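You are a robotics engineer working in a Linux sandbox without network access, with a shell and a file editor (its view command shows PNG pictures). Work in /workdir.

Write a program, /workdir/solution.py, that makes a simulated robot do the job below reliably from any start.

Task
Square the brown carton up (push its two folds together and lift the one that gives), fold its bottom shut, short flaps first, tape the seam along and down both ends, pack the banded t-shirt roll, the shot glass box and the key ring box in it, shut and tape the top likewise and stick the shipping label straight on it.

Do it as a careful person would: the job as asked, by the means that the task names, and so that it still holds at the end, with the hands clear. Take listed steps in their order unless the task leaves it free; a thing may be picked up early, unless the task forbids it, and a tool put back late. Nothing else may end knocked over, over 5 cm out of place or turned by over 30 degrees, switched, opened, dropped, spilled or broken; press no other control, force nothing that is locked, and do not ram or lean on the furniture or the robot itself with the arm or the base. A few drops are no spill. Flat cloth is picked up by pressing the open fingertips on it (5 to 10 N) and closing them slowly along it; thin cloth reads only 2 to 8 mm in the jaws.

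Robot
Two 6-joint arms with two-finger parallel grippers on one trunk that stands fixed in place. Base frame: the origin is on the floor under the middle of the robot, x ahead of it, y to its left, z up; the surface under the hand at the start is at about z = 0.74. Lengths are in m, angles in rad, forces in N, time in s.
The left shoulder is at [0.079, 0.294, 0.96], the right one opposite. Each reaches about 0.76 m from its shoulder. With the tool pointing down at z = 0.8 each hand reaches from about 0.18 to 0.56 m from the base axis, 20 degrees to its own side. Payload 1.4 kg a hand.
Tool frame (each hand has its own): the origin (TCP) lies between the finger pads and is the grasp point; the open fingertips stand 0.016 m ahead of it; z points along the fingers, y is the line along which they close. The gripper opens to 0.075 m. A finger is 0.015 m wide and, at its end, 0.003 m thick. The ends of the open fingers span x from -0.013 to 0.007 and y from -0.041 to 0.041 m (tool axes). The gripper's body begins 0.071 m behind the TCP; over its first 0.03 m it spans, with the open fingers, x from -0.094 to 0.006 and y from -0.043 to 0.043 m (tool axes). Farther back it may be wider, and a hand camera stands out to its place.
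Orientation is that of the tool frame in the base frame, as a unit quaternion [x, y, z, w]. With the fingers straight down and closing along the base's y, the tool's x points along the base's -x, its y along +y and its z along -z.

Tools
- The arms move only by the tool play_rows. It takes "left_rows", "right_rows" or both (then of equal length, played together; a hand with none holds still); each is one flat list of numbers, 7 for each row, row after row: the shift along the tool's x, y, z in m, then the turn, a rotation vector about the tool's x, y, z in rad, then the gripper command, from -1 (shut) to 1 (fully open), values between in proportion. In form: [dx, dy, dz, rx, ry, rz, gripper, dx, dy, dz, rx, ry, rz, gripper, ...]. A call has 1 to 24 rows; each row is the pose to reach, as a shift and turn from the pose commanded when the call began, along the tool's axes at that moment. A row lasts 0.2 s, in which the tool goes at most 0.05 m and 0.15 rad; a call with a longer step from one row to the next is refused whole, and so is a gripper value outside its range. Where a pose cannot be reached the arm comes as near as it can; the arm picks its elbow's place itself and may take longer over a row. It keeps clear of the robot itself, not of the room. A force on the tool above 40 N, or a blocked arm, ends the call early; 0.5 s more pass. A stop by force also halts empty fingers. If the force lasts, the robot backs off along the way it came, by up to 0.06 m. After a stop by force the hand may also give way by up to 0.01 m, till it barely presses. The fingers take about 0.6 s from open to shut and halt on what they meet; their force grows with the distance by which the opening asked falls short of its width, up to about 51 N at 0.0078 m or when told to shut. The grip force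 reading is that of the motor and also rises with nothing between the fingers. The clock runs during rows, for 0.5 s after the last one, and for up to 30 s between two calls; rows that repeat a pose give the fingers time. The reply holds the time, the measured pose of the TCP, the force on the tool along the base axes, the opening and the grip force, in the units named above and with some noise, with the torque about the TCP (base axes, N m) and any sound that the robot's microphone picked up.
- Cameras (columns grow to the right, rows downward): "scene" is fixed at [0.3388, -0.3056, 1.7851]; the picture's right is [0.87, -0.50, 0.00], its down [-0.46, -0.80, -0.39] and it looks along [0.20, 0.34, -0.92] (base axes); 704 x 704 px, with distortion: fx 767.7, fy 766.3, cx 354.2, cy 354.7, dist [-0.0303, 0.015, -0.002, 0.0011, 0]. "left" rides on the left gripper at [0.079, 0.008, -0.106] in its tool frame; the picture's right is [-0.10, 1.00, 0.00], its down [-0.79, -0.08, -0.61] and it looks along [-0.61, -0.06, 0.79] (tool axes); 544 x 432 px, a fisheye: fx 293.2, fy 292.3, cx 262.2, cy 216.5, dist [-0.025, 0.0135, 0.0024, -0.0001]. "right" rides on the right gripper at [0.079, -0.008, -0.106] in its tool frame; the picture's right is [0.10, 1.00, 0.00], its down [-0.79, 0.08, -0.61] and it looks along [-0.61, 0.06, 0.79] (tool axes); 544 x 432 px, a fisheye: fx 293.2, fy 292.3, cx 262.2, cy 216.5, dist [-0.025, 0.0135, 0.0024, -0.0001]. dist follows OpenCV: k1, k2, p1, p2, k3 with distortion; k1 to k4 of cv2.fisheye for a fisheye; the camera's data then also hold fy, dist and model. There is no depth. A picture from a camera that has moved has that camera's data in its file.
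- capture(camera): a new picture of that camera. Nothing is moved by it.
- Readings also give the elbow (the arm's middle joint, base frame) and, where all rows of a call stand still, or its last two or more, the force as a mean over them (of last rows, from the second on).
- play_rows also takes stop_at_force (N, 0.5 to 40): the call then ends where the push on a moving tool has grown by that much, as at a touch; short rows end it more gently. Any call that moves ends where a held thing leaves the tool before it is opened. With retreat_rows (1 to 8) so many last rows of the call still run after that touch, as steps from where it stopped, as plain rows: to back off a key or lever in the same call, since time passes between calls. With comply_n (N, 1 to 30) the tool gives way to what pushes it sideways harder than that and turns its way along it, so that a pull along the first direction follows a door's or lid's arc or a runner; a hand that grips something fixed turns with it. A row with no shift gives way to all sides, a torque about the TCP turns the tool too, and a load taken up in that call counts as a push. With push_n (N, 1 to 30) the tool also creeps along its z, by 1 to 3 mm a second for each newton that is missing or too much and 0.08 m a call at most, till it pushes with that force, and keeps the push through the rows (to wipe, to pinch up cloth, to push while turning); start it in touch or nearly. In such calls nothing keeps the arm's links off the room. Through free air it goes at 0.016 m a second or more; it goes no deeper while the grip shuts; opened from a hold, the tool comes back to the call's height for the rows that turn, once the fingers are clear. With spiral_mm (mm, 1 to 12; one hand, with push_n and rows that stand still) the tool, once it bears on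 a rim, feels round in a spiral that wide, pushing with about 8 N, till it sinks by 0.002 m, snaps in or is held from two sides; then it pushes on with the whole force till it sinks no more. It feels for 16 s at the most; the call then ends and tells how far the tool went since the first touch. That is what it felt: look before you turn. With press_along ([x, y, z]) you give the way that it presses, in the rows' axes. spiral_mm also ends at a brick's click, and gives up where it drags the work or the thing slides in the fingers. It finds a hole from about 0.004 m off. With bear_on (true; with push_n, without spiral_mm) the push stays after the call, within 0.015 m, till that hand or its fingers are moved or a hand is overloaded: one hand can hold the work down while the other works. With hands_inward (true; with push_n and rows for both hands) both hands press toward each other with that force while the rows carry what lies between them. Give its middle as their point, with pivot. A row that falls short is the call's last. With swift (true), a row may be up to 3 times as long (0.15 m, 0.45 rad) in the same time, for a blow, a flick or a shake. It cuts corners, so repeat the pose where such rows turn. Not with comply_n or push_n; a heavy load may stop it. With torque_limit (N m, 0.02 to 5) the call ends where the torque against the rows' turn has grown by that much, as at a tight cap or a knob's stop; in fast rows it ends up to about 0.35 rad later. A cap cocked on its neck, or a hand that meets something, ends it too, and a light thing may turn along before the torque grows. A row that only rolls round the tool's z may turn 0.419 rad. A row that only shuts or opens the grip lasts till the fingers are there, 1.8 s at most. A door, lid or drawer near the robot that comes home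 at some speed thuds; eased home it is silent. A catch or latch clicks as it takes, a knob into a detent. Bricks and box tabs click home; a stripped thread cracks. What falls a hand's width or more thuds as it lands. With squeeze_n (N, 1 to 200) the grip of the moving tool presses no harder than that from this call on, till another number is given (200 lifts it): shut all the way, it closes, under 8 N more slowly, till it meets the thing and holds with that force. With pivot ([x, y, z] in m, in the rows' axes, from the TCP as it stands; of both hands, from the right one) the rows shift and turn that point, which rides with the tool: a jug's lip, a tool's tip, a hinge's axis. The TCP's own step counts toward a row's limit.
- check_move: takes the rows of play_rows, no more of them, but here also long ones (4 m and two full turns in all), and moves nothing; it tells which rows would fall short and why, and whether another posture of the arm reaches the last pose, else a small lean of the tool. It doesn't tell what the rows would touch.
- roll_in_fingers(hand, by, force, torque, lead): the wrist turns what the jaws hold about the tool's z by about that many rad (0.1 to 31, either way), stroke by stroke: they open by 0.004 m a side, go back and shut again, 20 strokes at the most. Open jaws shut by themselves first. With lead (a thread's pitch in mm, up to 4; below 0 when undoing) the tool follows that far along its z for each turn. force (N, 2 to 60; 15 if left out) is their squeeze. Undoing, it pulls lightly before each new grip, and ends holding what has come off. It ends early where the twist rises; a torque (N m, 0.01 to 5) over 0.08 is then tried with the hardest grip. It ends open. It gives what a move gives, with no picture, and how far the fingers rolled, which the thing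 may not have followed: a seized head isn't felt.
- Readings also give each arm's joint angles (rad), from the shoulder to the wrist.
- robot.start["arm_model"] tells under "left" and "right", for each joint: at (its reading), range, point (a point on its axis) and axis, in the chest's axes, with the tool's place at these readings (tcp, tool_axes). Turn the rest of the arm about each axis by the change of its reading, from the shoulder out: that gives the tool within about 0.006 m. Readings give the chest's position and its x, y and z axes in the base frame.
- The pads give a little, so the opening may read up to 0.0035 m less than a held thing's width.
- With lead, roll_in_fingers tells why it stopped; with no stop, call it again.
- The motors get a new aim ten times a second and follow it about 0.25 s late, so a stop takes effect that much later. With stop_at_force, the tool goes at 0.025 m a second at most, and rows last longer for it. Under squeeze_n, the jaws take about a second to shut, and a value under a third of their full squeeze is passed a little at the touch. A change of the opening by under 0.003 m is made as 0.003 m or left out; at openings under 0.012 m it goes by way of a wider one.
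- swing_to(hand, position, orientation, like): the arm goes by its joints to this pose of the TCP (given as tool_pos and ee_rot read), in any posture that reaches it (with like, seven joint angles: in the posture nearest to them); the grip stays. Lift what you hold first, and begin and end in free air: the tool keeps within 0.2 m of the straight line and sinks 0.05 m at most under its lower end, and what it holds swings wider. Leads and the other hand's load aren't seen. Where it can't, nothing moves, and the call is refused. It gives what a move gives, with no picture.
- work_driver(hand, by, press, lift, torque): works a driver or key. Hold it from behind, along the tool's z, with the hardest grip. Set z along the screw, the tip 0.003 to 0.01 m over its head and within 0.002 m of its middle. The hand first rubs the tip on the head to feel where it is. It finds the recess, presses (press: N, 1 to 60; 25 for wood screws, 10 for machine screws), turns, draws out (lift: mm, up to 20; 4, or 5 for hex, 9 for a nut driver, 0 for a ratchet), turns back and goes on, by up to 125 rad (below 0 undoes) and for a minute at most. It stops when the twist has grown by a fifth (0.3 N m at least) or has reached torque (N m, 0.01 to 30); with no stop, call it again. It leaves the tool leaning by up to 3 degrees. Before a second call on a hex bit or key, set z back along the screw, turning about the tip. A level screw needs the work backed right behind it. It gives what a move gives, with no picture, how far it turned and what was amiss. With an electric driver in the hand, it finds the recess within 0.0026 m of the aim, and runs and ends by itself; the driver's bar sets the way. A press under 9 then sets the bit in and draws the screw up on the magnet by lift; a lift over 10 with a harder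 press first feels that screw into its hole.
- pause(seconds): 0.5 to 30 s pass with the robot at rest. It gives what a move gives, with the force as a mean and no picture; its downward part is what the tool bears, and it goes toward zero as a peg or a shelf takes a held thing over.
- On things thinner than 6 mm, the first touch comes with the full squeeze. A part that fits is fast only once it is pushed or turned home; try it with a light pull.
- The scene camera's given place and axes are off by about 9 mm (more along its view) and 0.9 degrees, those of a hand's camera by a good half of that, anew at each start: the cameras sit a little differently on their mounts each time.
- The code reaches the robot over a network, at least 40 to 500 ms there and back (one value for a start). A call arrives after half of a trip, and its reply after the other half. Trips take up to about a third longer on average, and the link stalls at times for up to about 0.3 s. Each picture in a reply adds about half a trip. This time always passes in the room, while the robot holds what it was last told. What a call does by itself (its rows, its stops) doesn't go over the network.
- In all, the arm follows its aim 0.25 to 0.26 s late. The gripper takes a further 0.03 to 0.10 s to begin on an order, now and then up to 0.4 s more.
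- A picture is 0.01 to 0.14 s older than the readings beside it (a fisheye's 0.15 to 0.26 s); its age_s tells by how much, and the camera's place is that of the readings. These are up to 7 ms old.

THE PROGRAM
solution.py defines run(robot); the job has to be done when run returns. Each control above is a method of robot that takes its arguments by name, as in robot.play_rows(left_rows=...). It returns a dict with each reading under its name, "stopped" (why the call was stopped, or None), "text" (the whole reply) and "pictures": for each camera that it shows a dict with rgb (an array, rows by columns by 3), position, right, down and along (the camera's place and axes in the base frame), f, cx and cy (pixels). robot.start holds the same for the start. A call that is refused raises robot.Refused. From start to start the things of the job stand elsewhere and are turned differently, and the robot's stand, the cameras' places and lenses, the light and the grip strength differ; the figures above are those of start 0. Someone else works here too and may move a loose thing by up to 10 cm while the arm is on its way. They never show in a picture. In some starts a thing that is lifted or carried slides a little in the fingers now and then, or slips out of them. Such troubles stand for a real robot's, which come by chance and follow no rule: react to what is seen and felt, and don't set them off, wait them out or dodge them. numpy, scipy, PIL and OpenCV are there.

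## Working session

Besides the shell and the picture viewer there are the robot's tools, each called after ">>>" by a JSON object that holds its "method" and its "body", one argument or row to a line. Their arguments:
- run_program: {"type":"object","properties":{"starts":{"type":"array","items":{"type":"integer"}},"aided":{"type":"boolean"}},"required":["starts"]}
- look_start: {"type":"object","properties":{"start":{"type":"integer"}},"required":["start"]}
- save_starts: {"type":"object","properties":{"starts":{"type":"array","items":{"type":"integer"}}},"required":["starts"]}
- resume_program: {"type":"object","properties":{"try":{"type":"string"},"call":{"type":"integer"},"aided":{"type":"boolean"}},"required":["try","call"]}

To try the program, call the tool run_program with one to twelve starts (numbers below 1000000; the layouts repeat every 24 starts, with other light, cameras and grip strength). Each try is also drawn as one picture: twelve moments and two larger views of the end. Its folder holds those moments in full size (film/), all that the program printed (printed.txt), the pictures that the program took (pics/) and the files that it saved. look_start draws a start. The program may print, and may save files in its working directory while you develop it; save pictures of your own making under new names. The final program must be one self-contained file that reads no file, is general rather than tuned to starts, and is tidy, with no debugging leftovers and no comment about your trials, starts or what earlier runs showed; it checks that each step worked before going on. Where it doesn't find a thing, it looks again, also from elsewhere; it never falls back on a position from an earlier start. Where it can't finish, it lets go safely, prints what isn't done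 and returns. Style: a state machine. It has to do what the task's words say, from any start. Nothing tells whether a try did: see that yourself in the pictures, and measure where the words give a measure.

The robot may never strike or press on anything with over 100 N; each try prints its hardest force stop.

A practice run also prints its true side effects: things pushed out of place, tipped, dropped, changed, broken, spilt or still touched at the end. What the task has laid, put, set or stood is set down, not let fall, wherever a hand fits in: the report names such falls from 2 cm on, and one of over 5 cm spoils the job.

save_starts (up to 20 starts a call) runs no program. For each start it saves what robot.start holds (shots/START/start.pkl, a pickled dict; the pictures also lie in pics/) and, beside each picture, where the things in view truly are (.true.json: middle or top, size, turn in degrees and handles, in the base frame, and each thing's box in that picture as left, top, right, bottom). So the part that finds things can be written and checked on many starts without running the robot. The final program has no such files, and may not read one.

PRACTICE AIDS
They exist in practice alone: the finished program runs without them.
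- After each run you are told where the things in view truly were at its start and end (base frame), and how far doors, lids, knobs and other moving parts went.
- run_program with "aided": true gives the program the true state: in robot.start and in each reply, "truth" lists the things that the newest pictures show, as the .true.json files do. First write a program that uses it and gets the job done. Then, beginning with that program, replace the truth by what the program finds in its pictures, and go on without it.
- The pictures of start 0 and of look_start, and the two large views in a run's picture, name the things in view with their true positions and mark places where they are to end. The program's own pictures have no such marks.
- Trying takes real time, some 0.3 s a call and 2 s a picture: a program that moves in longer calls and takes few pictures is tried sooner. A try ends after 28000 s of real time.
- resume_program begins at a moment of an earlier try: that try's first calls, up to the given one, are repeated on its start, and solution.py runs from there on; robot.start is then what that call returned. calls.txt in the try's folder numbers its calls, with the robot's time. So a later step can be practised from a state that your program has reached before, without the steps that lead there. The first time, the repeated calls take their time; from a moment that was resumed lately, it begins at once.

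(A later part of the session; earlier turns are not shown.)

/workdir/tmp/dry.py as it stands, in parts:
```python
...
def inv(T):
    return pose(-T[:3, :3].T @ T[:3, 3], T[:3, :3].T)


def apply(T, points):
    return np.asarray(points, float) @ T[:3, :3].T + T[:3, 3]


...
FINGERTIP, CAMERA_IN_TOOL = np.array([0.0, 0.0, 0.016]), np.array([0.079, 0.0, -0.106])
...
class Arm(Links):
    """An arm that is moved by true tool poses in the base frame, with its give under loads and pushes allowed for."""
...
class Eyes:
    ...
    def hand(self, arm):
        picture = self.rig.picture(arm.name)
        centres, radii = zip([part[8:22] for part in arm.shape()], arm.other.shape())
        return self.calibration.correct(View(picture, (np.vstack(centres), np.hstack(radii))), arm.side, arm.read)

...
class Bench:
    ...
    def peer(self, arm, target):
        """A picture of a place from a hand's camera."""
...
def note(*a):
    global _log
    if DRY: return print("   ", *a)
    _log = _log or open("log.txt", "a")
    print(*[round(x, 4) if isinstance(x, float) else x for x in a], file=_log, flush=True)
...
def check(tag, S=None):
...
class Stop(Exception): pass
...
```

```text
truly, at the start (base frame, m): brown carton middle [0.49, 0.123, 0.742], turned -69.0 degrees; banded t-shirt roll middle [0.303, 0.324, 0.76], turned -118.0 degrees; brown carton inside top [0.449, 0.107, 0.818], turned -69.0 degrees; shot glass box middle [0.379, -0.121, 0.762], turned 1.0 degrees; key ring box middle [0.526, -0.218, 0.753], turned 67.0 degrees; shipping label middle [0.65, -0.19, 0.815], turned -94.0 degrees; brown carton left bottom flap middle [0.4, 0.121, 0.748], turned to 0.0 degrees (shut 90.0, open 0.0); brown carton front bottom flap middle [0.407, 0.091, 0.742], turned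 to 0.0 degrees (shut 90.0, open 0.0); brown carton left wall middle [0.479, 0.151, 0.748], turned to 2.0 degrees (shut 90.0, open 0.0); silicone wrap middle [0.472, -0.398, 0.772], turned -90.0 degrees; silicone wrap middle [0.472, -0.315, 0.772], turned -90.0 degrees; brown carton left top flap middle [0.559, 0.181, 0.748], turned to 0.0 degrees (shut 90.0, open 0.0); brown carton front top flap middle [0.573, 0.155, 0.742], turned to 0.0 degrees (shut 90.0, open 0.0); brown carton back bottom flap middle [0.461, -0.049, 0.751], turned to 0.0 degrees (shut 90.0, open 0.0); silicone wrap middle [0.555, -0.398, 0.772], turned -90.0 degrees; oven rack middle [0.532, -0.54, 0.799], turned -90.0 degrees
truly, at the end (base frame, m): brown carton middle [0.384, 0.082, 0.792], turned 29.0 degrees; shipping label middle [0.412, 0.032, 0.845], turned -61.0 degrees; silicone wrap middle [0.472, -0.398, 0.772], turned -90.0 degrees; silicone wrap middle [0.472, -0.315, 0.772], turned -90.0 degrees; folded printed t-shirt middle [0.388, 0.566, 0.792], turned -90.0 degrees; folded printed t-shirt middle [0.394, 0.56, 0.771], turned -89.0 degrees; folded printed t-shirt middle [0.397, 0.565, 0.75], turned -91.0 degrees; silicone wrap middle [0.555, -0.398, 0.772], turned -90.0 degrees; silicone wrap middle [0.555, -0.315, 0.772], turned -90.0 degrees; oven rack middle [0.532, -0.54, 0.799], turned -90.0 degrees; brown carton front top flap middle [0.403, 0.048, 0.843], turned to 90.2 degrees (shut 90.0, open 0.0); white shot glass middle [0.467, -0.676, 0.78], turned -90.0 degrees; brown carton left top flap middle [0.361, -0.018, 0.839], turned to 89.9 degrees (shut 90.0, open 0.0); brown carton left wall middle [0.328, -0.037, 0.792], turned to 89.4 degrees (shut 90.0, open 0.0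); brown carton back top flap middle [0.441, -0.019, 0.843], turned to 90.1 degrees (shut 90.0, open 0.0); brown carton back wall middle [0.459, -0.053, 0.792], turned to 90.6 degrees (shut 90.0, open 0.0)
truly, parts that move: brown carton left bottom flap turns from 90 (shut) to 0 (open) degrees: 0 at the start, -1.2 to 96.1 on the way, 89.7 at the end; brown carton front bottom flap turns from 90 (shut) to 0 (open) degrees: 0 at the start, -8 to 90.3 on the way, 90 at the end; brown carton left wall turns from 90 (shut) to 0 (open) degrees: 2 at the start, 2 to 135 on the way, 89.4 at the end; brown carton left top flap turns from 90 (shut) to 0 (open) degrees: 0 at the start, 0 to 90 on the way, 89.9 at the end; brown carton front top flap turns from 90 (shut) to 0 (open) degrees: 0 at the start, -1.1 to 90.3 on the way, 90.2 at the end; brown carton back bottom flap turns from 90 (shut) to 0 (open) degrees: 0 at the start, -7.6 to 90.3 on the way, 90 at the end; brown carton right bottom flap turns from 90 (shut) to 0 (open) degrees: -0 at the start, -0.2 to 90 on the way, 89.7 at the end; brown carton back wall turns from 90 (shut) to 0 (open) degrees: 178 at the start, 45 to 178 on the way, 90.6 at the end
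latch: the fingers do not get down on the short flaps
latch: the fingers do not get down on the short flaps
latch: the fingers do not get down on the short flaps

start 310: the program ran to its end; ended at 755 s after 360 calls; force stops 0; side effects: none; picture: runs/118_start310/film.png
truly, at the start (base frame, m): banded t-shirt roll middle [0.267, 0.275, 0.76], turned 89.0 degrees; brown carton inside top [0.472, 0.141, 0.818], turned -113.0 degrees; shot glass box middle [0.496, -0.223, 0.762], turned -95.0 degrees; key ring box middle [0.357, -0.139, 0.753], turned -72.0 degrees; shipping label middle [0.595, -0.177, 0.815], turned -110.0 degrees; brown carton left bottom flap middle [0.446, 0.184, 0.748], turned to 0.0 degrees (shut 90.0, open 0.0); brown carton front bottom flap middle [0.431, 0.158, 0.742], turned to 0.0 degrees (shut 90.0, open 0.0); silicone wrap middle [0.422, -0.398, 0.772], turned -90.0 degrees; brown carton back bottom flap middle [0.373, 0.02, 0.751], turned to 0.0 degrees (shut 90.0, open 0.0); silicone wrap middle [0.422, -0.315, 0.772], turned -90.0 degrees; brown carton left wall middle [0.525, 0.151, 0.748], turned to 2.0 degrees (shut 90.0, open 0.0); brown carton right bottom flap middle [0.365, -0.009, 0.744], turned to -0.0 degrees (shut 90.0, open 0.0); silicone wrap middle [0.505, -0.398, 0.772], turned -90.0 degrees; oven rack middle [0.482, -0.54, 0.799], turned -90.0 degrees; brown carton back wall middle [0.455, -0.015, 0.751], turned to 178.0 degrees (shut 90.0, open 0.0); white shot glass middle [0.417, -0.676, 0.78], turned -90.0 degrees
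truly, at the end (base frame, m): brown carton middle [0.335, 0.101, 0.792], turned 9.0 degrees; banded t-shirt roll middle [0.225, 0.225, 0.76], turned 89.0 degrees; brown carton inside top [0.347, 0.026, 0.748], turned 9.0 degrees; shot glass box middle [0.283, -0.32, 0.762], turned 0.0 degrees; key ring box middle [0.261, -0.419, 0.753], turned 45.0 degrees; shipping label middle [0.595, -0.177, 0.815], turned -110.0 degrees; brown carton front top flap middle [0.335, 0.101, 0.881], turned to 0.5 degrees (shut 90.0, open 0.0); brown carton left top flap middle [0.243, 0.008, 0.877], turned to 0.0 degrees (shut 90.0, open 0.0); brown carton left wall middle [0.243, 0.008, 0.792], turned to 89.4 degrees (shut 90.0, open 0.0); brown carton front bottom flap middle [0.341, 0.064, 0.742], turned to 90.2 degrees (shut 90.0, open 0.0); brown carton left bottom flap middle [0.28, 0.015, 0.746], turned to 89.9 degrees (shut 90.0, open 0.0); brown carton right top flap middle [0.453, 0.043, 0.877], turned to 0.1 degrees (shut 90.0, open 0.0); brown carton right bottom flap middle [0.416, 0.036, 0.746], turned to 89.9 degrees (shut 90.0, open 0.0); brown carton back bottom flap middle [0.355, -0.012, 0.742], turned to 90.1 degrees (shut 90.0, open 0.0); brown carton right wall middle [0.453, 0.043, 0.792], turned to 89.4 degrees (shut 90.0, open 0.0); brown carton back top flap middle [0.361, -0.05, 0.881], turned to 0.7 degrees (shut 90.0, open 0.0)
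truly, parts that move: brown carton left bottom flap turns from 90 (shut) to 0 (open) degrees: 0 at the start, -2.2 to 101 on the way, 89.9 at the end; brown carton front bottom flap turns from 90 (shut) to 0 (open) degrees: 0 at the start, -9.3 to 90.3 on the way, 90.2 at the end; brown carton back bottom flap turns from 90 (shut) to 0 (open) degrees: 0 at the start, -12.9 to 90.3 on the way, 90.1 at the end; brown carton left wall turns from 90 (shut) to 0 (open) degrees: 2 at the start, 2 to 135 on the way, 89.4 at the end; brown carton right bottom flap turns from 90 (shut) to 0 (open) degrees: -0 at the start, -0 to 93.4 on the way, 89.9 at the end; brown carton back wall turns from 90 (shut) to 0 (open) degrees: 178 at the start, 45 to 178 on the way, 90.6 at the end; brown carton right wall turns from 90 (shut) to 0 (open) degrees: 2 at the start, 2 to 135 on the way, 89.4 at the end; brown carton right top flap turns from 90 (shut) to 0 (open) degrees: -0 at the start, -0 to 0.1 on the way, 0.1 at the end
pack: a pose was out of reach
pack: a pose was out of reach
pack: a pose was out of reach
pack: a pose was out of reach
Not done: pack the goods; fold and tape the top; put the tape gun back; stick the label on

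start 311: the program ran to its end; ended at 1126 s after 548 calls; force stops 0; side effects: none; picture: runs/118_start311/film.png
truly, at the start (base frame, m): banded t-shirt roll middle [0.37, 0.351, 0.76], turned 17.0 degrees; brown carton inside top [0.495, 0.154, 0.818], turned -105.0 degrees; shot glass box middle [0.292, -0.109, 0.762], turned -66.0 degrees; key ring box middle [0.47, -0.163, 0.753], turned -14.0 degrees; shipping label middle [0.599, -0.224, 0.815], turned -92.0 degrees; silicone wrap middle [0.422, -0.398, 0.772], turned -90.0 degrees; silicone wrap middle [0.422, -0.315, 0.772], turned -90.0 degrees; brown carton front bottom flap middle [0.453, 0.165, 0.742], turned to 0.0 degrees (shut 90.0, open 0.0); brown carton back bottom flap middle [0.414, 0.02, 0.751], turned to 0.0 degrees (shut 90.0, open 0.0); brown carton left bottom flap middle [0.464, 0.194, 0.748], turned to 0.0 degrees (shut 90.0, open 0.0); silicone wrap middle [0.505, -0.398, 0.772], turned -90.0 degrees; brown carton right bottom flap middle [0.411, -0.01, 0.744], turned to -0.0 degrees (shut 90.0, open 0.0); oven rack middle [0.482, -0.54, 0.799], turned -90.0 degrees; silicone wrap middle [0.505, -0.315, 0.772], turned -90.0 degrees; white shot glass middle [0.417, -0.676, 0.78], turned -90.0 degrees; brown carton back wall middle [0.5, -0.002, 0.751], turned to 178.0 degrees (shut 90.0, open 0.0)
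truly, at the end (base frame, m): brown carton middle [0.381, 0.074, 0.792], turned 28.0 degrees; shipping label middle [0.408, 0.027, 0.845], turned -61.0 degrees; silicone wrap middle [0.422, -0.398, 0.772], turned -90.0 degrees; folded printed t-shirt middle [0.338, 0.566, 0.792], turned -90.0 degrees; silicone wrap middle [0.422, -0.315, 0.772], turned -90.0 degrees; folded printed t-shirt middle [0.344, 0.56, 0.771], turned -89.0 degrees; folded printed t-shirt middle [0.347, 0.564, 0.75], turned -91.0 degrees; silicone wrap middle [0.505, -0.398, 0.772], turned -90.0 degrees; silicone wrap middle [0.505, -0.315, 0.772], turned -90.0 degrees; oven rack middle [0.482, -0.54, 0.799], turned -90.0 degrees; white shot glass middle [0.417, -0.676, 0.78], turned -90.0 degrees; brown carton front top flap middle [0.399, 0.041, 0.843], turned to 90.2 degrees (shut 90.0, open 0.0); brown carton left top flap middle [0.357, -0.025, 0.839], turned to 89.9 degrees (shut 90.0, open 0.0); brown carton left wall middle [0.324, -0.044, 0.792], turned to 89.7 degrees (shut 90.0, open 0.0); brown carton back top flap middle [0.436, -0.027, 0.843], turned to 90.1 degrees (shut 90.0, open 0.0); brown carton right top flap middle [0.478, 0.039, 0.839], turned to 89.9 degrees (shut 90.0, open 0.0)
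truly, parts that move: brown carton front bottom flap turns from 90 (shut) to 0 (open) degrees: 0 at the start, -2.4 to 90.3 on the way, 90 at the end; brown carton back bottom flap turns from 90 (shut) to 0 (open) degrees: 0 at the start, -5.7 to 90.3 on the way, 90 at the end; brown carton left bottom flap turns from 90 (shut) to 0 (open) degrees: 0 at the start, -0.4 to 97.8 on the way, 89.7 at the end; brown carton right bottom flap turns from 90 (shut) to 0 (open) degrees: -0 at the start, -0.1 to 96.2 on the way, 89.7 at the end; brown carton back wall turns from 90 (shut) to 0 (open) degrees: 178 at the start, 45 to 178 on the way, 90.3 at the end; brown carton left wall turns from 90 (shut) to 0 (open) degrees: 2 at the start, 2 to 135 on the way, 89.7 at the end; brown carton right wall turns from 90 (shut) to 0 (open) degrees: 2 at the start, 2 to 135 on the way, 89.7 at the end; brown carton right top flap turns from 90 (shut) to 0 (open) degrees: -0 at the start, -0 to 95.6 on the way, 89.9 at the end
square_up: the carton has not stayed square
```

```bash
cd /workdir; ls runs/118_start310 | head; grep -n -i "reach" runs/118_start310/calls.txt | cut -c1-400 | head; tail -30 runs/118_start310/calls.txt | cut -c1-200
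```

```text
calls.txt
film
film.png
pics
printed.txt
solution.py
331 710.6 s capture
332 712.4 s play_rows
333 713.4 s play_rows
334 717.2 s play_rows
335 717.6 s capture
336 719.1 s play_rows
337 720.1 s swing_to
338 721.2 s swing_to
339 722.1 s play_rows
340 723.9 s play_rows
341 725.5 s play_rows
342 726.4 s play_rows
343 728.2 s play_rows
344 729.7 s play_rows
345 730.0 s capture
346 736.5 s play_rows
347 736.7 s capture
348 738.5 s play_rows
349 739.5 s play_rows
350 743.3 s play_rows
351 743.5 s capture
352 744.6 s play_rows
353 745.6 s swing_to
354 746.6 s swing_to
355 747.5 s play_rows
356 749.3 s play_rows
357 750.9 s play_rows
358 751.9 s play_rows
359 753.6 s play_rows
360 755.3 s play_rows
```

View /workdir/runs/118_start309/film.png

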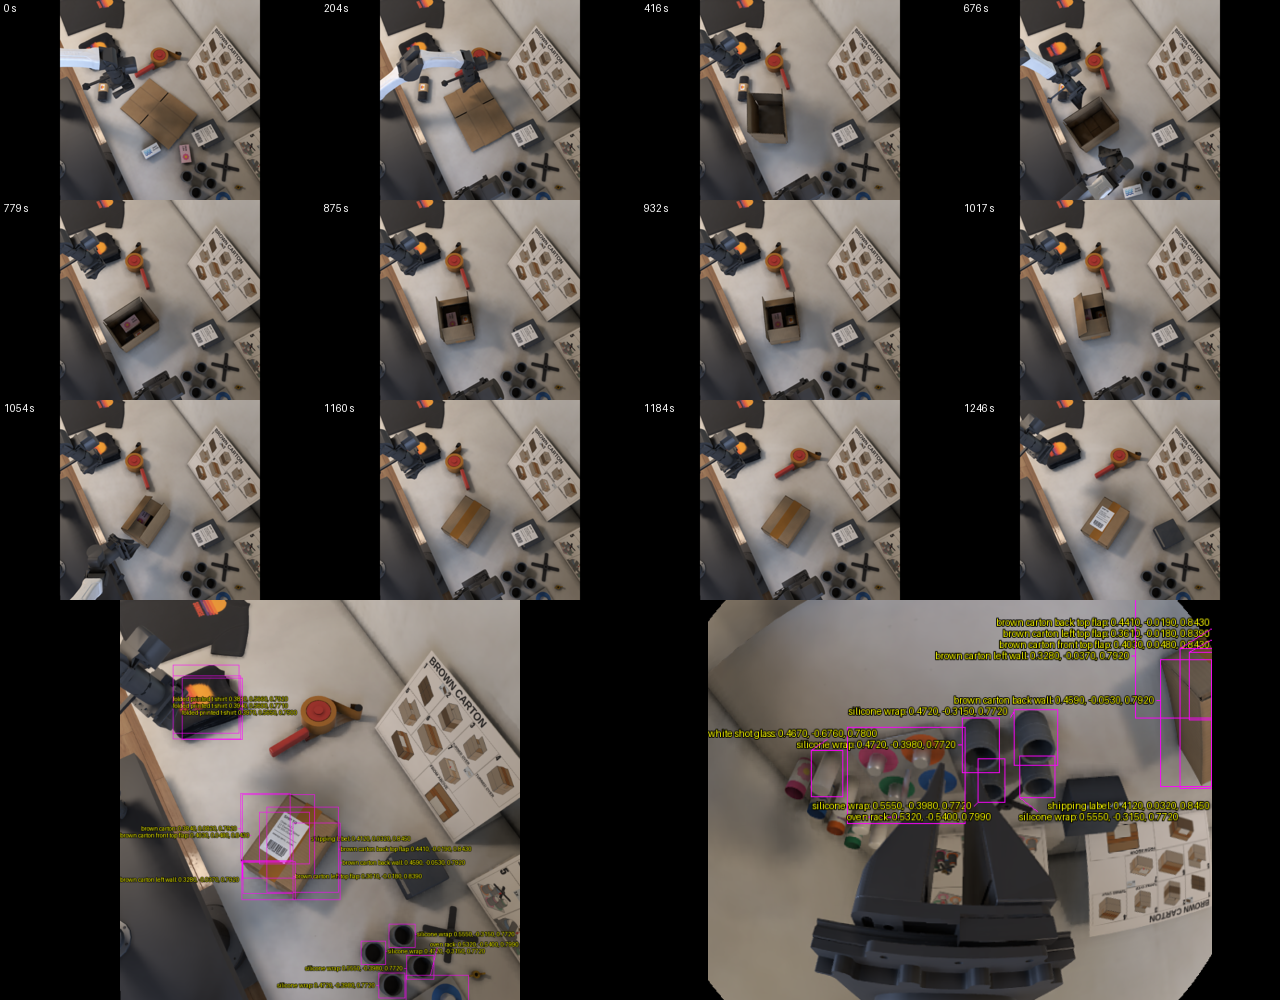

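```bash
cd /workdir; dev/build MAX_TROUBLES=6 CHECKS=False "STOP_AT=('shut_long',3)"
```

```text
(no output)
```

>>> {"method": "run_program", "body": {
  "starts": [303,309,310],
  "aided": true
}}

```text
start 303: the program ran to its end; ended at 916 s after 428 calls; force stops 0; side effects: none; picture: runs/119_start303/film.png
truly, at the start (base frame, m): banded t-shirt roll middle [0.332, 0.227, 0.76], turned -179.0 degrees; brown carton inside top [0.459, 0.026, 0.818], turned -90.0 degrees; shot glass box middle [0.433, -0.299, 0.762], turned -111.0 degrees; key ring box middle [0.256, -0.221, 0.753], turned -169.0 degrees; shipping label middle [0.619, -0.3, 0.815], turned -80.0 degrees; brown carton left bottom flap middle [0.419, 0.056, 0.748], turned to 0.0 degrees (shut 90.0, open 0.0); silicone wrap middle [0.422, -0.415, 0.772], turned -90.0 degrees; brown carton back bottom flap middle [0.414, -0.124, 0.751], turned to 0.0 degrees (shut 90.0, open 0.0); brown carton front bottom flap middle [0.415, 0.026, 0.742], turned to 0.0 degrees (shut 90.0, open 0.0); silicone wrap middle [0.505, -0.415, 0.772], turned -90.0 degrees; brown carton back wall middle [0.502, -0.124, 0.751], turned to 178.0 degrees (shut 90.0, open 0.0); brown carton left wall middle [0.504, 0.056, 0.748], turned to 2.0 degrees (shut 90.0, open 0.0); silicone wrap middle [0.422, -0.498, 0.772], turned -90.0 degrees; brown carton back top flap middle [0.591, -0.125, 0.751], turned to 0.0 degrees (shut 90.0, open 0.0); label feeder middle [0.645, -0.295, 0.777], turned -80.0 degrees; silicone wrap middle [0.505, -0.498, 0.772], turned -90.0 degrees
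truly, at the end (base frame, m): brown carton middle [0.294, 0.1, 0.792], turned 72.0 degrees; banded t-shirt roll middle [0.412, 0.066, 0.767], turned -109.0 degrees; brown carton inside top [0.367, 0.077, 0.748], turned 72.0 degrees; key ring box middle [0.342, 0.086, 0.805], turned -107.0 degrees; shipping label middle [0.619, -0.3, 0.815], turned -80.0 degrees; brown carton front top flap middle [0.319, 0.092, 0.871], turned to 42.8 degrees (shut 90.0, open 0.0); brown carton right top flap middle [0.389, 0.143, 0.842], turned to 85.9 degrees (shut 90.0, open 0.0); folded printed t-shirt middle [0.338, 0.466, 0.792], turned -90.0 degrees; brown carton right wall middle [0.4, 0.179, 0.792], turned to 89.6 degrees (shut 90.0, open 0.0); silicone wrap middle [0.422, -0.415, 0.772], turned -90.0 degrees; folded printed t-shirt middle [0.344, 0.46, 0.771], turned -89.0 degrees; folded printed t-shirt middle [0.347, 0.464, 0.75], turned -91.0 degrees; brown carton back top flap middle [0.441, 0.054, 0.881], turned to -0.6 degrees (shut 90.0, open 0.0); silicone wrap middle [0.422, -0.498, 0.772], turned -90.0 degrees; brown carton right bottom flap middle [0.389, 0.143, 0.745], turned to 89.7 degrees (shut 90.0, open 0.0); silicone wrap middle [0.505, -0.415, 0.772], turned -90.0 degrees
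truly, parts that move: brown carton left bottom flap turns from 90 (shut) to 0 (open) degrees: 0 at the start, -1.9 to 95.1 on the way, 89.7 at the end; brown carton back bottom flap turns from 90 (shut) to 0 (open) degrees: 0 at the start, -9.1 to 90.3 on the way, 89.9 at the end; brown carton front bottom flap turns from 90 (shut) to 0 (open) degrees: 0 at the start, -8.8 to 90.3 on the way, 89.9 at the end; brown carton back wall turns from 90 (shut) to 0 (open) degrees: 178 at the start, 45 to 178 on the way, 90.4 at the end; brown carton left wall turns from 90 (shut) to 0 (open) degrees: 2 at the start, 2 to 135 on the way, 89.6 at the end; brown carton back top flap turns from 90 (shut) to 0 (open) degrees: 0 at the start, -2.6 to 3.8 on the way, -0.6 at the end; brown carton left top flap turns from 90 (shut) to 0 (open) degrees: 0 at the start, 0 to 89.8 on the way, 86.5 at the end; brown carton front top flap turns from 90 (shut) to 0 (open) degrees: 0 at the start, -0.9 to 90.1 on the way, 42.8 at the end
park: stopped in row 3 (right hand): the held thing left the tool; the commanded pose is now the measured one

start 309: the program ran to its end; ended at 998 s after 481 calls; force stops 0; side effects: carton right top is still touched; picture: runs/119_start309/film.png
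truly, at the start (base frame, m): brown carton middle [0.49, 0.123, 0.742], turned -69.0 degrees; banded t-shirt roll middle [0.303, 0.324, 0.76], turned -118.0 degrees; brown carton inside top [0.449, 0.107, 0.818], turned -69.0 degrees; shot glass box middle [0.379, -0.121, 0.762], turned 1.0 degrees; key ring box middle [0.526, -0.218, 0.753], turned 67.0 degrees; shipping label middle [0.65, -0.19, 0.815], turned -94.0 degrees; brown carton left bottom flap middle [0.4, 0.121, 0.748], turned to 0.0 degrees (shut 90.0, open 0.0); brown carton front bottom flap middle [0.407, 0.091, 0.742], turned to 0.0 degrees (shut 90.0, open 0.0); brown carton left wall middle [0.479, 0.151, 0.748], turned to 2.0 degrees (shut 90.0, open 0.0); silicone wrap middle [0.472, -0.398, 0.772], turned -90.0 degrees; silicone wrap middle [0.472, -0.315, 0.772], turned -90.0 degrees; brown carton left top flap middle [0.559, 0.181, 0.748], turned to 0.0 degrees (shut 90.0, open 0.0); brown carton front top flap middle [0.573, 0.155, 0.742], turned to 0.0 degrees (shut 90.0, open 0.0); brown carton back bottom flap middle [0.461, -0.049, 0.751], turned to 0.0 degrees (shut 90.0, open 0.0); silicone wrap middle [0.555, -0.398, 0.772], turned -90.0 degrees; oven rack middle [0.532, -0.54, 0.799], turned -90.0 degrees
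truly, at the end (base frame, m): brown carton middle [0.306, 0.068, 0.792], turned 72.0 degrees; banded t-shirt roll middle [0.421, 0.03, 0.767], turned -109.0 degrees; brown carton inside top [0.379, 0.044, 0.748], turned 72.0 degrees; shot glass box middle [0.347, 0.053, 0.77], turned 72.0 degrees; key ring box middle [0.353, 0.053, 0.805], turned 72.0 degrees; shipping label middle [0.65, -0.19, 0.815], turned -94.0 degrees; brown carton right top flap middle [0.413, 0.149, 0.877], turned to -3.0 degrees (shut 90.0, open 0.0); brown carton right wall middle [0.413, 0.147, 0.792], turned to 88.8 degrees (shut 90.0, open 0.0); brown carton front top flap middle [0.306, 0.068, 0.881], turned to -0.2 degrees (shut 90.0, open 0.0); brown carton back top flap middle [0.448, 0.024, 0.881], turned to 6.7 degrees (shut 90.0, open 0.0); brown carton right bottom flap middle [0.401, 0.11, 0.745], turned to 89.7 degrees (shut 90.0, open 0.0); brown carton back wall middle [0.453, 0.022, 0.792], turned to 91.2 degrees (shut 90.0, open 0.0); brown carton front bottom flap middle [0.342, 0.056, 0.742], turned to 90.0 degrees (shut 90.0, open 0.0); brown carton back bottom flap middle [0.416, 0.034, 0.742], turned to 90.0 degrees (shut 90.0, open 0.0); brown carton left top flap middle [0.346, -0.056, 0.877], turned to -0.0 degrees (shut 90.0, open 0.0); brown carton left bottom flap middle [0.357, -0.02, 0.745], turned to 89.7 degrees (shut 90.0, open 0.0)
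truly, parts that move: brown carton left bottom flap turns from 90 (shut) to 0 (open) degrees: 0 at the start, -1.3 to 101.3 on the way, 89.7 at the end; brown carton front bottom flap turns from 90 (shut) to 0 (open) degrees: 0 at the start, -8 to 90.3 on the way, 90 at the end; brown carton left wall turns from 90 (shut) to 0 (open) degrees: 2 at the start, 2 to 135 on the way, 88.8 at the end; brown carton left top flap turns from 90 (shut) to 0 (open) degrees: 0 at the start, 0 to 0 on the way, -0 at the end; brown carton front top flap turns from 90 (shut) to 0 (open) degrees: 0 at the start, -4.2 to 2.3 on the way, -0.2 at the end; brown carton back bottom flap turns from 90 (shut) to 0 (open) degrees: 0 at the start, -7.8 to 90.3 on the way, 90 at the end; brown carton right bottom flap turns from 90 (shut) to 0 (open) degrees: -0 at the start, -0.1 to 92.3 on the way, 89.7 at the end; brown carton back wall turns from 90 (shut) to 0 (open) degrees: 178 at the start, 45 to 178 on the way, 91.2 at the end
park: stopped in row 3 (right hand): the held thing left the tool; the commanded pose is now the measured one
latch: the fingers do not get down on the short flaps
latch: the fingers do not get down on the short flaps
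latch: the fingers do not get down on the short flaps
fold_short: the flap does not give
open_long: the left hand cannot reach

start 310: the program ran to its end; ended at 868 s after 394 calls; force stops 0; side effects: none; picture: runs/119_start310/film.png
truly, at the start (base frame, m): banded t-shirt roll middle [0.267, 0.275, 0.76], turned 89.0 degrees; brown carton inside top [0.472, 0.141, 0.818], turned -113.0 degrees; shot glass box middle [0.496, -0.223, 0.762], turned -95.0 degrees; key ring box middle [0.357, -0.139, 0.753], turned -72.0 degrees; shipping label middle [0.595, -0.177, 0.815], turned -110.0 degrees; brown carton left bottom flap middle [0.446, 0.184, 0.748], turned to 0.0 degrees (shut 90.0, open 0.0); brown carton front bottom flap middle [0.431, 0.158, 0.742], turned to 0.0 degrees (shut 90.0, open 0.0); silicone wrap middle [0.422, -0.398, 0.772], turned -90.0 degrees; brown carton back bottom flap middle [0.373, 0.02, 0.751], turned to 0.0 degrees (shut 90.0, open 0.0); silicone wrap middle [0.422, -0.315, 0.772], turned -90.0 degrees; brown carton left wall middle [0.525, 0.151, 0.748], turned to 2.0 degrees (shut 90.0, open 0.0); brown carton right bottom flap middle [0.365, -0.009, 0.744], turned to -0.0 degrees (shut 90.0, open 0.0); silicone wrap middle [0.505, -0.398, 0.772], turned -90.0 degrees; oven rack middle [0.482, -0.54, 0.799], turned -90.0 degrees; brown carton back wall middle [0.455, -0.015, 0.751], turned to 178.0 degrees (shut 90.0, open 0.0); white shot glass middle [0.417, -0.676, 0.78], turned -90.0 degrees
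truly, at the end (base frame, m): brown carton middle [0.298, 0.098, 0.792], turned 74.0 degrees; banded t-shirt roll middle [0.415, 0.063, 0.767], turned 73.0 degrees; brown carton inside top [0.372, 0.077, 0.748], turned 74.0 degrees; key ring box middle [0.346, 0.081, 0.805], turned 74.0 degrees; shipping label middle [0.595, -0.177, 0.815], turned -110.0 degrees; brown carton right top flap middle [0.392, 0.144, 0.842], turned to 85.7 degrees (shut 90.0, open 0.0); brown carton front top flap middle [0.323, 0.091, 0.871], turned to 42.5 degrees (shut 90.0, open 0.0); silicone wrap middle [0.422, -0.315, 0.772], turned -90.0 degrees; brown carton right wall middle [0.402, 0.18, 0.792], turned to 89.5 degrees (shut 90.0, open 0.0); silicone wrap middle [0.422, -0.398, 0.772], turned -90.0 degrees; brown carton back top flap middle [0.446, 0.057, 0.881], turned to 0.5 degrees (shut 90.0, open 0.0); silicone wrap middle [0.505, -0.315, 0.772], turned -90.0 degrees; brown carton right bottom flap middle [0.392, 0.143, 0.745], turned to 89.7 degrees (shut 90.0, open 0.0); silicone wrap middle [0.505, -0.398, 0.772], turned -90.0 degrees; brown carton left top flap middle [0.353, 0.012, 0.841], turned to 86.7 degrees (shut 90.0, open 0.0); brown carton front bottom flap middle [0.335, 0.088, 0.742], turned to 90.0 degrees (shut 90.0, open 0.0)
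truly, parts that move: brown carton left bottom flap turns from 90 (shut) to 0 (open) degrees: 0 at the start, -2.1 to 96.8 on the way, 89.7 at the end; brown carton front bottom flap turns from 90 (shut) to 0 (open) degrees: 0 at the start, -6.4 to 90.3 on the way, 90 at the end; brown carton back bottom flap turns from 90 (shut) to 0 (open) degrees: 0 at the start, -7 to 90.3 on the way, 90 at the end; brown carton left wall turns from 90 (shut) to 0 (open) degrees: 2 at the start, 2 to 135 on the way, 89.5 at the end; brown carton right bottom flap turns from 90 (shut) to 0 (open) degrees: -0 at the start, -0.6 to 93.4 on the way, 89.7 at the end; brown carton back wall turns from 90 (shut) to 0 (open) degrees: 178 at the start, 45 to 178 on the way, 90.5 at the end; brown carton right wall turns from 90 (shut) to 0 (open) degrees: 2 at the start, 2 to 135 on the way, 89.5 at the end; brown carton right top flap turns from 90 (shut) to 0 (open) degrees: -0 at the start, -2.4 to 96.8 on the way, 85.7 at the end
```

```bash
cd /workdir; grep -n "== latch" -A12 runs/119_start309/log.txt | cut -c1-190 | head -50; sed -n '/== fold_short #4/,$p' runs/119_start309/log.txt | cut -c1-190; for r in 119_start309 119_start303 119_start310; do echo $r; grep " latch " runs/$r/moves.txt | grep " l " | awk '$5>=6 && $5<=12' | cut -c1-150 | head -8; done
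```

```text
77:== latch #231 t=458
78-lean 76
79-** TROUBLE latch #233 the fingers do not get down on the short flaps ['latch:2020']
80-== open_long #239 t=478
81-  #241 scene find_carton c [0.383 0.057 0.865] yaw 72.2 up 1.00 shear 5 flaps [50. -1. 47. -3.] | off [-3.1 -1.3 -1.2] 0.5 shear 1 flaps [ 1.  0.  4. -1.] (2.8s)
82-== close #241 t=483
83-  #242 scene find_carton c [0.383 0.057 0.865] yaw 72.2 up 1.00 shear 5 flaps [50. -1. 46. -3.] | off [-3.1 -1.2 -1.2] 0.6 shear 1 flaps [ 1.  0.  3. -1.] (2.7s)
84-  #243 scene find_carton c [0.383 0.057 0.865] yaw 72.2 up 1.00 shear 5 flaps [50. -1. 46. -3.] | off [-3.  -1.3 -1.2] 0.5 shear 1 flaps [ 1.  0.  3. -1.] (2.7s)
85:== latch #243 t=483
86-lean 76
87-** TROUBLE latch #247 the fingers do not get down on the short flaps ['latch:2020']
88-== open_long #253 t=509
89-  #255 scene find_carton c [0.39  0.057 0.865] yaw 72.8 up 1.00 shear 5 flaps [50. -1. 43. -3.] | off [-3.  -0.4 -1.2] 0.7 shear 0 flaps [ 2.  0.  3. -1.] (2.9s)
90-== close #255 t=514
91-  #256 scene find_carton c [0.39  0.057 0.865] yaw 72.8 up 1.00 shear 5 flaps [50. -1. 43. -3.] | off [-2.9 -0.4 -1.2] 0.7 shear 0 flaps [ 2.  0.  3. -1.] (2.8s)
92-  #257 scene find_carton c [0.39  0.057 0.865] yaw 72.8 up 1.00 shear 5 flaps [50. -1. 43. -3.] | off [-2.9 -0.4 -1.2] 0.7 shear 0 flaps [ 2.  0.  3. -1.] (2.9s)
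93:== latch #257 t=514
94-lean 76
95-** TROUBLE latch #261 the fingers do not get down on the short flaps ['latch:2020']
96-== open_long #267 t=541
97-  #269 scene find_carton c [0.394 0.055 0.865] yaw 72.2 up 1.00 shear 4 flaps [49. -1. 38. -3.] | off [-2.7 -0.4 -1.1] 0.6 shear 0 flaps [ 2.  0.  3. -1.] (2.7s)
98-== close #269 t=545
99-  #270 scene find_carton c [0.394 0.055 0.865] yaw 72.2 up 1.00 shear 4 flaps [48. -1. 38. -3.] | off [-2.7 -0.4 -1.1] 0.6 shear 0 flaps [ 2.  0.  3. -1.] (2.8s)
100-  #271 scene find_carton c [0.394 0.055 0.865] yaw 72.2 up 1.00 shear 4 flaps [49. -1. 38. -3.] | off [-2.7 -0.4 -1.1] 0.6 shear 0 flaps [ 2.  0.  3. -1.] (2.8s)
101-== fold_short #271 t=545
102-fold right 3 [ 0. 40.  1.]
103-  #281 scene find_carton c [0.37  0.061 0.865] yaw 73.0 up 1.00 shear 5 flaps [48. -1. 37. -3.] | off [-3.3 -0.3 -1.2] 0.7 shear 1 flaps [ 1.  0.  3. -2.] (2.8s)
104-  #289 scene find_carton c [0.37  0.061 0.865] yaw 72.5 up 1.00 shear 3 flaps [53. -1. 51. -3.] | off [-2.9 -0.6 -1.3] 0.4 shear 1 flaps [ 1.  0.  3. -1.] (2.7s)
105-  #290 scene find_carton c [0.37  0.061 0.865] yaw 72.5 up 1.00 shear 3 flaps [53. -1. 51. -3.] | off [-2.9 -0.6 -1.3] 0.4 shear 1 flaps [ 1.  0.  3. -1.] (2.7s)
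106:== latch #290 t=588
107-lean 76
108-  #307 scene find_carton c [0.367 0.059 0.865] yaw 73.9 up 1.00 shear 3 flaps [91. 45. 83. -3.] | off [-2.6  0.7 -1. ] 0.3 shear 0 flaps [ 2.  2. -0. -1.] (1.3s)
109-  #308 scene find_carton c [0.367 0.059 0.865] yaw 73.9 up 1.00 shear 3 flaps [91. 45. 83. -3.] | off [-2.6  0.7 -1. ] 0.3 shear 0 flaps [ 2.  2. -0. -1.] (1.4s)
110-== shut_long #308 t=632
111-  #309 scene find_thing tape gun [0.533 0.255 0.769] yaw 79.5 (0.5s)
112-  #310 scene find_carton c [0.367 0.059 0.865] yaw 73.9 up 1.00 shear 3 flaps [91. 45. 83. -3.] | off [-2.6  0.7 -1. ] 0.3 shear 0 flaps [ 2.  2. -0. -1.] (1.3s)
113-fold right 3 [ 0. 30.  1.]
114-  #320 scene find_carton c [0.428 0.011 0.865] yaw 27.3 up 1.00 shear 3 flaps [90. 43. 85. -2.] | off [-1.6 -0.2 -1.1] 0.3 shear 0 flaps [ 1.  1.  1. -1.] (10.0s)
115-fold right 3 [-0.093 62.     1.   ]
116-  #329 scene find_carton c [0.431 0.012 0.865] yaw 23.3 up 1.00 shear 0 flaps [89. 36. 85. 27.] | off [-1.3 -0.3 -1.3] 0.3 shear 0 flaps [ 3.  1. -0.  1.] (10.1s)
117-  #340 scene find_held_shut c [0.434 0.011 0.865] yaw 24.5 up 1.00 shear 0 flaps [90. 90. 90. 90.] | off [-0.3  0.9 -0.9] 0.2 shear -1 flaps [ 0. -0.  0. -0.] (0.0s)
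118-held [-0.023  0.019] [-0.009 -0.008]
== fold_short #448 t=935
fold left 0 [  0.03 -20.    -1.  ]
** TROUBLE fold_short #456 the flap does not give ['fold_short:1977', 'fold:1967']
== open_long #462 t=967
  #464 scene find_carton c [0.374 0.04  0.793] yaw 71.7 up 1.00 shear -2 flaps [-1.  0.  1.  6.] | off [-2.9  0.   0.9] 0.1 shear -0 flaps [-0.  1.  1. -0.] (2.2s)
** TROUBLE open_long #464 the left hand cannot reach ['open_long:1913', 'fold:1949', 'choose:284']
== close #470 t=978
  #471 scene find_carton c [0.373 0.04  0.793] yaw 71.7 up 1.00 shear -2 flaps [-2.  0.  2.  6.] | off [-3.   0.1  0.9] 0.1 shear -0 flaps [-0.  1.  2. -1.] (2.2s)
  #472 scene find_carton c [0.374 0.04  0.793] yaw 71.8 up 1.00 shear -2 flaps [-2.  0.  1.  6.] | off [-3.   0.1  0.9] 0.1 shear -0 flaps [-0.  1.  1. -1.] (2.2s)
== fold_short #472 t=978
fold left 0 [  0.03 -20.    -1.  ]
** TROUBLE fold_short #481 the flap does not give ['fold_short:1977', 'fold:1967']
== END fold_short #481 t=998
119_start309
#233 latch 2018 l 11 at [386 -15 979] F [ 1  3 17] q [0.41 0.5  0.   1.58 0.87 0.7  1.72] gap 0.0 miss 56 STRAIN [ 11  91  55  -1 167 -10] 76
#247 latch 2018 l 11 at [392 -12 981] F [-1  6 18] q [0.4  0.53 0.   1.52 0.93 0.69 1.7 ] gap 0.0 miss 57 STRAIN [ 10  98  53 -31 171  -7] 78
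#261 latch 2018 l 11 at [398 -13 985] F [-8  5 16] q [0.39 0.55 0.   1.49 0.93 0.66 1.7 ] gap 0.0 miss 61 STRAIN [ 10  98  46 -24 199  -2] 82
#292 latch 2018 l 11 at [376   0 928] F [-1  1  9] q [0.41 0.54 0.   1.64 0.87 0.82 1.71] gap 0.0 miss 5
#300 latch 2036 l 6 at [357 118 954] F [1 0 6] q [ 0.33 -0.02  0.    2.07  0.54  1.18  0.25] gap 0.0 miss 3
#303 latch 2040 l 6 at [361 117 933] F [ 2 -1  8] q [0.33 0.02 0.   2.11 0.46 1.18 0.25] gap 0.0 miss 1
#304 latch 2042 l 7 at [ 324  128 1010] F [-2  1 -3] q [ 0.33 -0.17  0.    1.98  0.8   1.17  0.25] gap 0.0 miss 3
#305 latch 2044 l 6 at [ 294  299 1001] F [-1  0 -1] q [ 0.   -0.24  0.    1.95  1.15  1.56 -0.01] gap 0.0 miss 2
119_start303
#216 latch 2018 l 11 at [374 -11 932] F [-5  1  5] q [0.45 0.63 0.   1.49 1.   0.85 1.67] gap 0.0 miss 10
#224 latch 2036 l 6 at [362 110 954] F [-2 -1  6] q [0.37 0.07 0.   1.98 0.6  1.23 0.22] gap 0.0 miss 4
#227 latch 2040 l 6 at [363 109 933] F [1 0 7] q [0.36 0.12 0.   2.01 0.54 1.23 0.22] gap 0.0 miss 2 STRAIN [ -4  31  33  61  46 -21] 45
#228 latch 2042 l 7 at [ 327  122 1010] F [-2  0 -2] q [ 0.36 -0.08  0.    1.9   0.86  1.22  0.22] gap 0.0 miss 3
#229 latch 2044 l 7 at [ 277  306 1006] F [ 0 -1  0] q [ 0.02 -0.24  0.    1.94  1.24  1.61 -0.03] gap 0.0 miss 3
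#412 latch 2018 l 11 at [368  -9 858] F [-4  0  7] q [0.45 0.73 0.   1.65 0.74 0.86 1.7 ] gap 0.0 miss 10
#420 latch 2036 l 6 at [352 110 880] F [-3  1  6] q [0.38 0.16 0.   2.2  0.31 1.25 0.25] gap 0.0 miss 2
#423 latch 2040 l 6 at [355 109 860] F [ 1 -1  8] q [0.38 0.22 0.   2.22 0.23 1.25 0.25] gap 0.0 miss 1 STRAIN [ -2  29  26  64  43 -17] 43
119_start310
#187 latch 2018 l 11 at [375  -3 932] F [-1  0  7] q [0.4  0.58 0.   1.59 0.94 0.79 1.71] gap 0.0 miss 9
#195 latch 2036 l 6 at [359 120 954] F [0 0 6] q [0.31 0.02 0.   2.04 0.58 1.16 0.24] gap 0.0 miss 5
#198 latch 2040 l 6 at [362 119 933] F [ 0 -1  7] q [0.31 0.06 0.   2.08 0.51 1.17 0.24] gap 0.0 miss 3 STRAIN [  1  31  28  71  43 -12] 42
#199 latch 2042 l 7 at [ 324  131 1009] F [-1  0 -2] q [ 0.31 -0.12  0.    1.95  0.84  1.16  0.24] gap 0.0 miss 4
#200 latch 2044 l 6 at [ 284  298 1000] F [ 0 -1  1] q [ 0.   -0.22  0.    1.95  1.18  1.55 -0.  ] gap 0.0 miss 5
#378 latch 2018 l 11 at [372  -9 858] F [-2 -1  6] q [0.42 0.72 0.   1.69 0.7  0.79 1.73] gap 0.0 miss 10
#386 latch 2036 l 6 at [354 110 881] F [-1  0  6] q [0.35 0.14 0.   2.22 0.28 1.19 0.27] gap 0.0 miss 2
#389 latch 2040 l 6 at [358 109 859] F [ 1 -1  8] q [0.35 0.2  0.   2.24 0.2  1.19 0.27] gap 0.0 miss 1 STRAIN [ -1  30  23  71  41 -14] 41
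```

```bash
cd /workdir; cat > x/p1.py <<'EOF'
_m=Arm.move
def _mv(self,way,push=None,**o):
    _m(self,way,push,**o)
    if JOB.state=='latch' and self.name=='left' and isinstance(push,list) and len(push)==4:
        note('miss',self.miss, apply(inv(JOB.carton.frame)@self.at,FINGERTIP), apply(inv(JOB.carton.frame)@self.goal,FINGERTIP))
        check('stuck'); JOB.eyes.hand(JOB.left)
        JOB.peer(JOB.right, JOB.carton.frame[:3,3]+[0,0,0.08]); raise Stop()
Arm.move=_mv
EOF
dev/build 119:309:231 x/p1.py
```

```text
resume 119_start309 call 231 ck_0231_latch.pkl
```

>>> {"method": "resume_program", "body": {
  "try": "119_start309",
  "call": 231,
  "aided": true
}}

```text
start 309: the program ran to its end; ended at 472 s after 7 calls; force stops 0; side effects: carton left bottom is still touched; carton right bottom is still touched; picture: runs/120_start309/film.png
truly, at the start (base frame, m): brown carton middle [0.49, 0.123, 0.742], turned -69.0 degrees; banded t-shirt roll middle [0.303, 0.324, 0.76], turned -118.0 degrees; brown carton inside top [0.449, 0.107, 0.818], turned -69.0 degrees; shot glass box middle [0.379, -0.121, 0.762], turned 1.0 degrees; key ring box middle [0.526, -0.218, 0.753], turned 67.0 degrees; shipping label middle [0.65, -0.19, 0.815], turned -94.0 degrees; brown carton left bottom flap middle [0.4, 0.121, 0.748], turned to 0.0 degrees (shut 90.0, open 0.0); brown carton front bottom flap middle [0.407, 0.091, 0.742], turned to 0.0 degrees (shut 90.0, open 0.0); brown carton left wall middle [0.479, 0.151, 0.748], turned to 2.0 degrees (shut 90.0, open 0.0); silicone wrap middle [0.472, -0.398, 0.772], turned -90.0 degrees; silicone wrap middle [0.472, -0.315, 0.772], turned -90.0 degrees; brown carton left top flap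 middle [0.559, 0.181, 0.748], turned to 0.0 degrees (shut 90.0, open 0.0); brown carton front top flap middle [0.573, 0.155, 0.742], turned to 0.0 degrees (shut 90.0, open 0.0); brown carton back bottom flap middle [0.461, -0.049, 0.751], turned to 0.0 degrees (shut 90.0, open 0.0); silicone wrap middle [0.555, -0.398, 0.772], turned -90.0 degrees; oven rack middle [0.532, -0.54, 0.799], turned -90.0 degrees
truly, at the end (base frame, m): brown carton middle [0.329, 0.077, 0.866], turned -108.0 degrees; banded t-shirt roll middle [0.303, 0.324, 0.76], turned -118.0 degrees; brown carton inside top [0.402, 0.052, 0.909], turned -108.0 degrees; shot glass box middle [0.302, -0.298, 0.762], turned -15.0 degrees; key ring box middle [0.262, -0.403, 0.753], turned -74.0 degrees; shipping label middle [0.65, -0.19, 0.815], turned -94.0 degrees; brown carton right bottom flap middle [0.378, -0.028, 0.938], turned to 44.1 degrees (shut 90.0, open 0.0); brown carton back bottom flap middle [0.475, 0.02, 0.951], turned to -1.5 degrees (shut 90.0, open 0.0); brown carton front bottom flap middle [0.33, 0.076, 0.955], turned to -1.5 degrees (shut 90.0, open 0.0); brown carton right wall middle [0.367, -0.052, 0.864], turned to 87.2 degrees (shut 90.0, open 0.0); brown carton left bottom flap middle [0.423, 0.117, 0.926], turned to 66.9 degrees (shut 90.0, open 0.0); brown carton back wall middle [0.472, 0.021, 0.863], turned to 92.8 degrees (shut 90.0, open 0.0); brown carton right top flap middle [0.364, -0.052, 0.779], turned to 0.1 degrees (shut 90.0, open 0.0); brown carton left wall middle [0.434, 0.15, 0.864], turned to 87.2 degrees (shut 90.0, open 0.0); brown carton back top flap middle [0.459, 0.026, 0.776], turned to 18.2 degrees (shut 90.0, open 0.0); brown carton front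 top flap middle [0.324, 0.078, 0.778], turned to -4.2 degrees (shut 90.0, open 0.0)
truly, parts that move: brown carton left bottom flap turns from 90 (shut) to 0 (open) degrees: 0 at the start, -1.3 to 97 on the way, 66.9 at the end; brown carton front bottom flap turns from 90 (shut) to 0 (open) degrees: 0 at the start, -8 to 0.2 on the way, -1.5 at the end; brown carton left wall turns from 90 (shut) to 0 (open) degrees: 2 at the start, 2 to 135 on the way, 87.2 at the end; brown carton left top flap turns from 90 (shut) to 0 (open) degrees: 0 at the start, 0 to 0 on the way, 0 at the end; brown carton front top flap turns from 90 (shut) to 0 (open) degrees: 0 at the start, -4.2 to 1.9 on the way, -4.2 at the end; brown carton back bottom flap turns from 90 (shut) to 0 (open) degrees: 0 at the start, -7.8 to 1.3 on the way, -1.5 at the end; brown carton right bottom flap turns from 90 (shut) to 0 (open) degrees: -0 at the start, -0.1 to 88.4 on the way, 44.1 at the end; brown carton back wall turns from 90 (shut) to 0 (open) degrees: 178 at the start, 45 to 178 on the way, 92.8 at the end
```

```bash
cd /workdir; cat runs/120_start309/log.txt; dev/last 120
```

```text
== latch #231 t=458
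lean 76
miss 0.0551 [-0.075 -0.036  0.104] [-0.068 -0.028  0.048]
  check stuck #234 c [0.4   0.049 0.864] yaw 71.6 up 1.00 shear 3 flaps [67. -2. 44. -2.] 
== END latch #238 t=471
```

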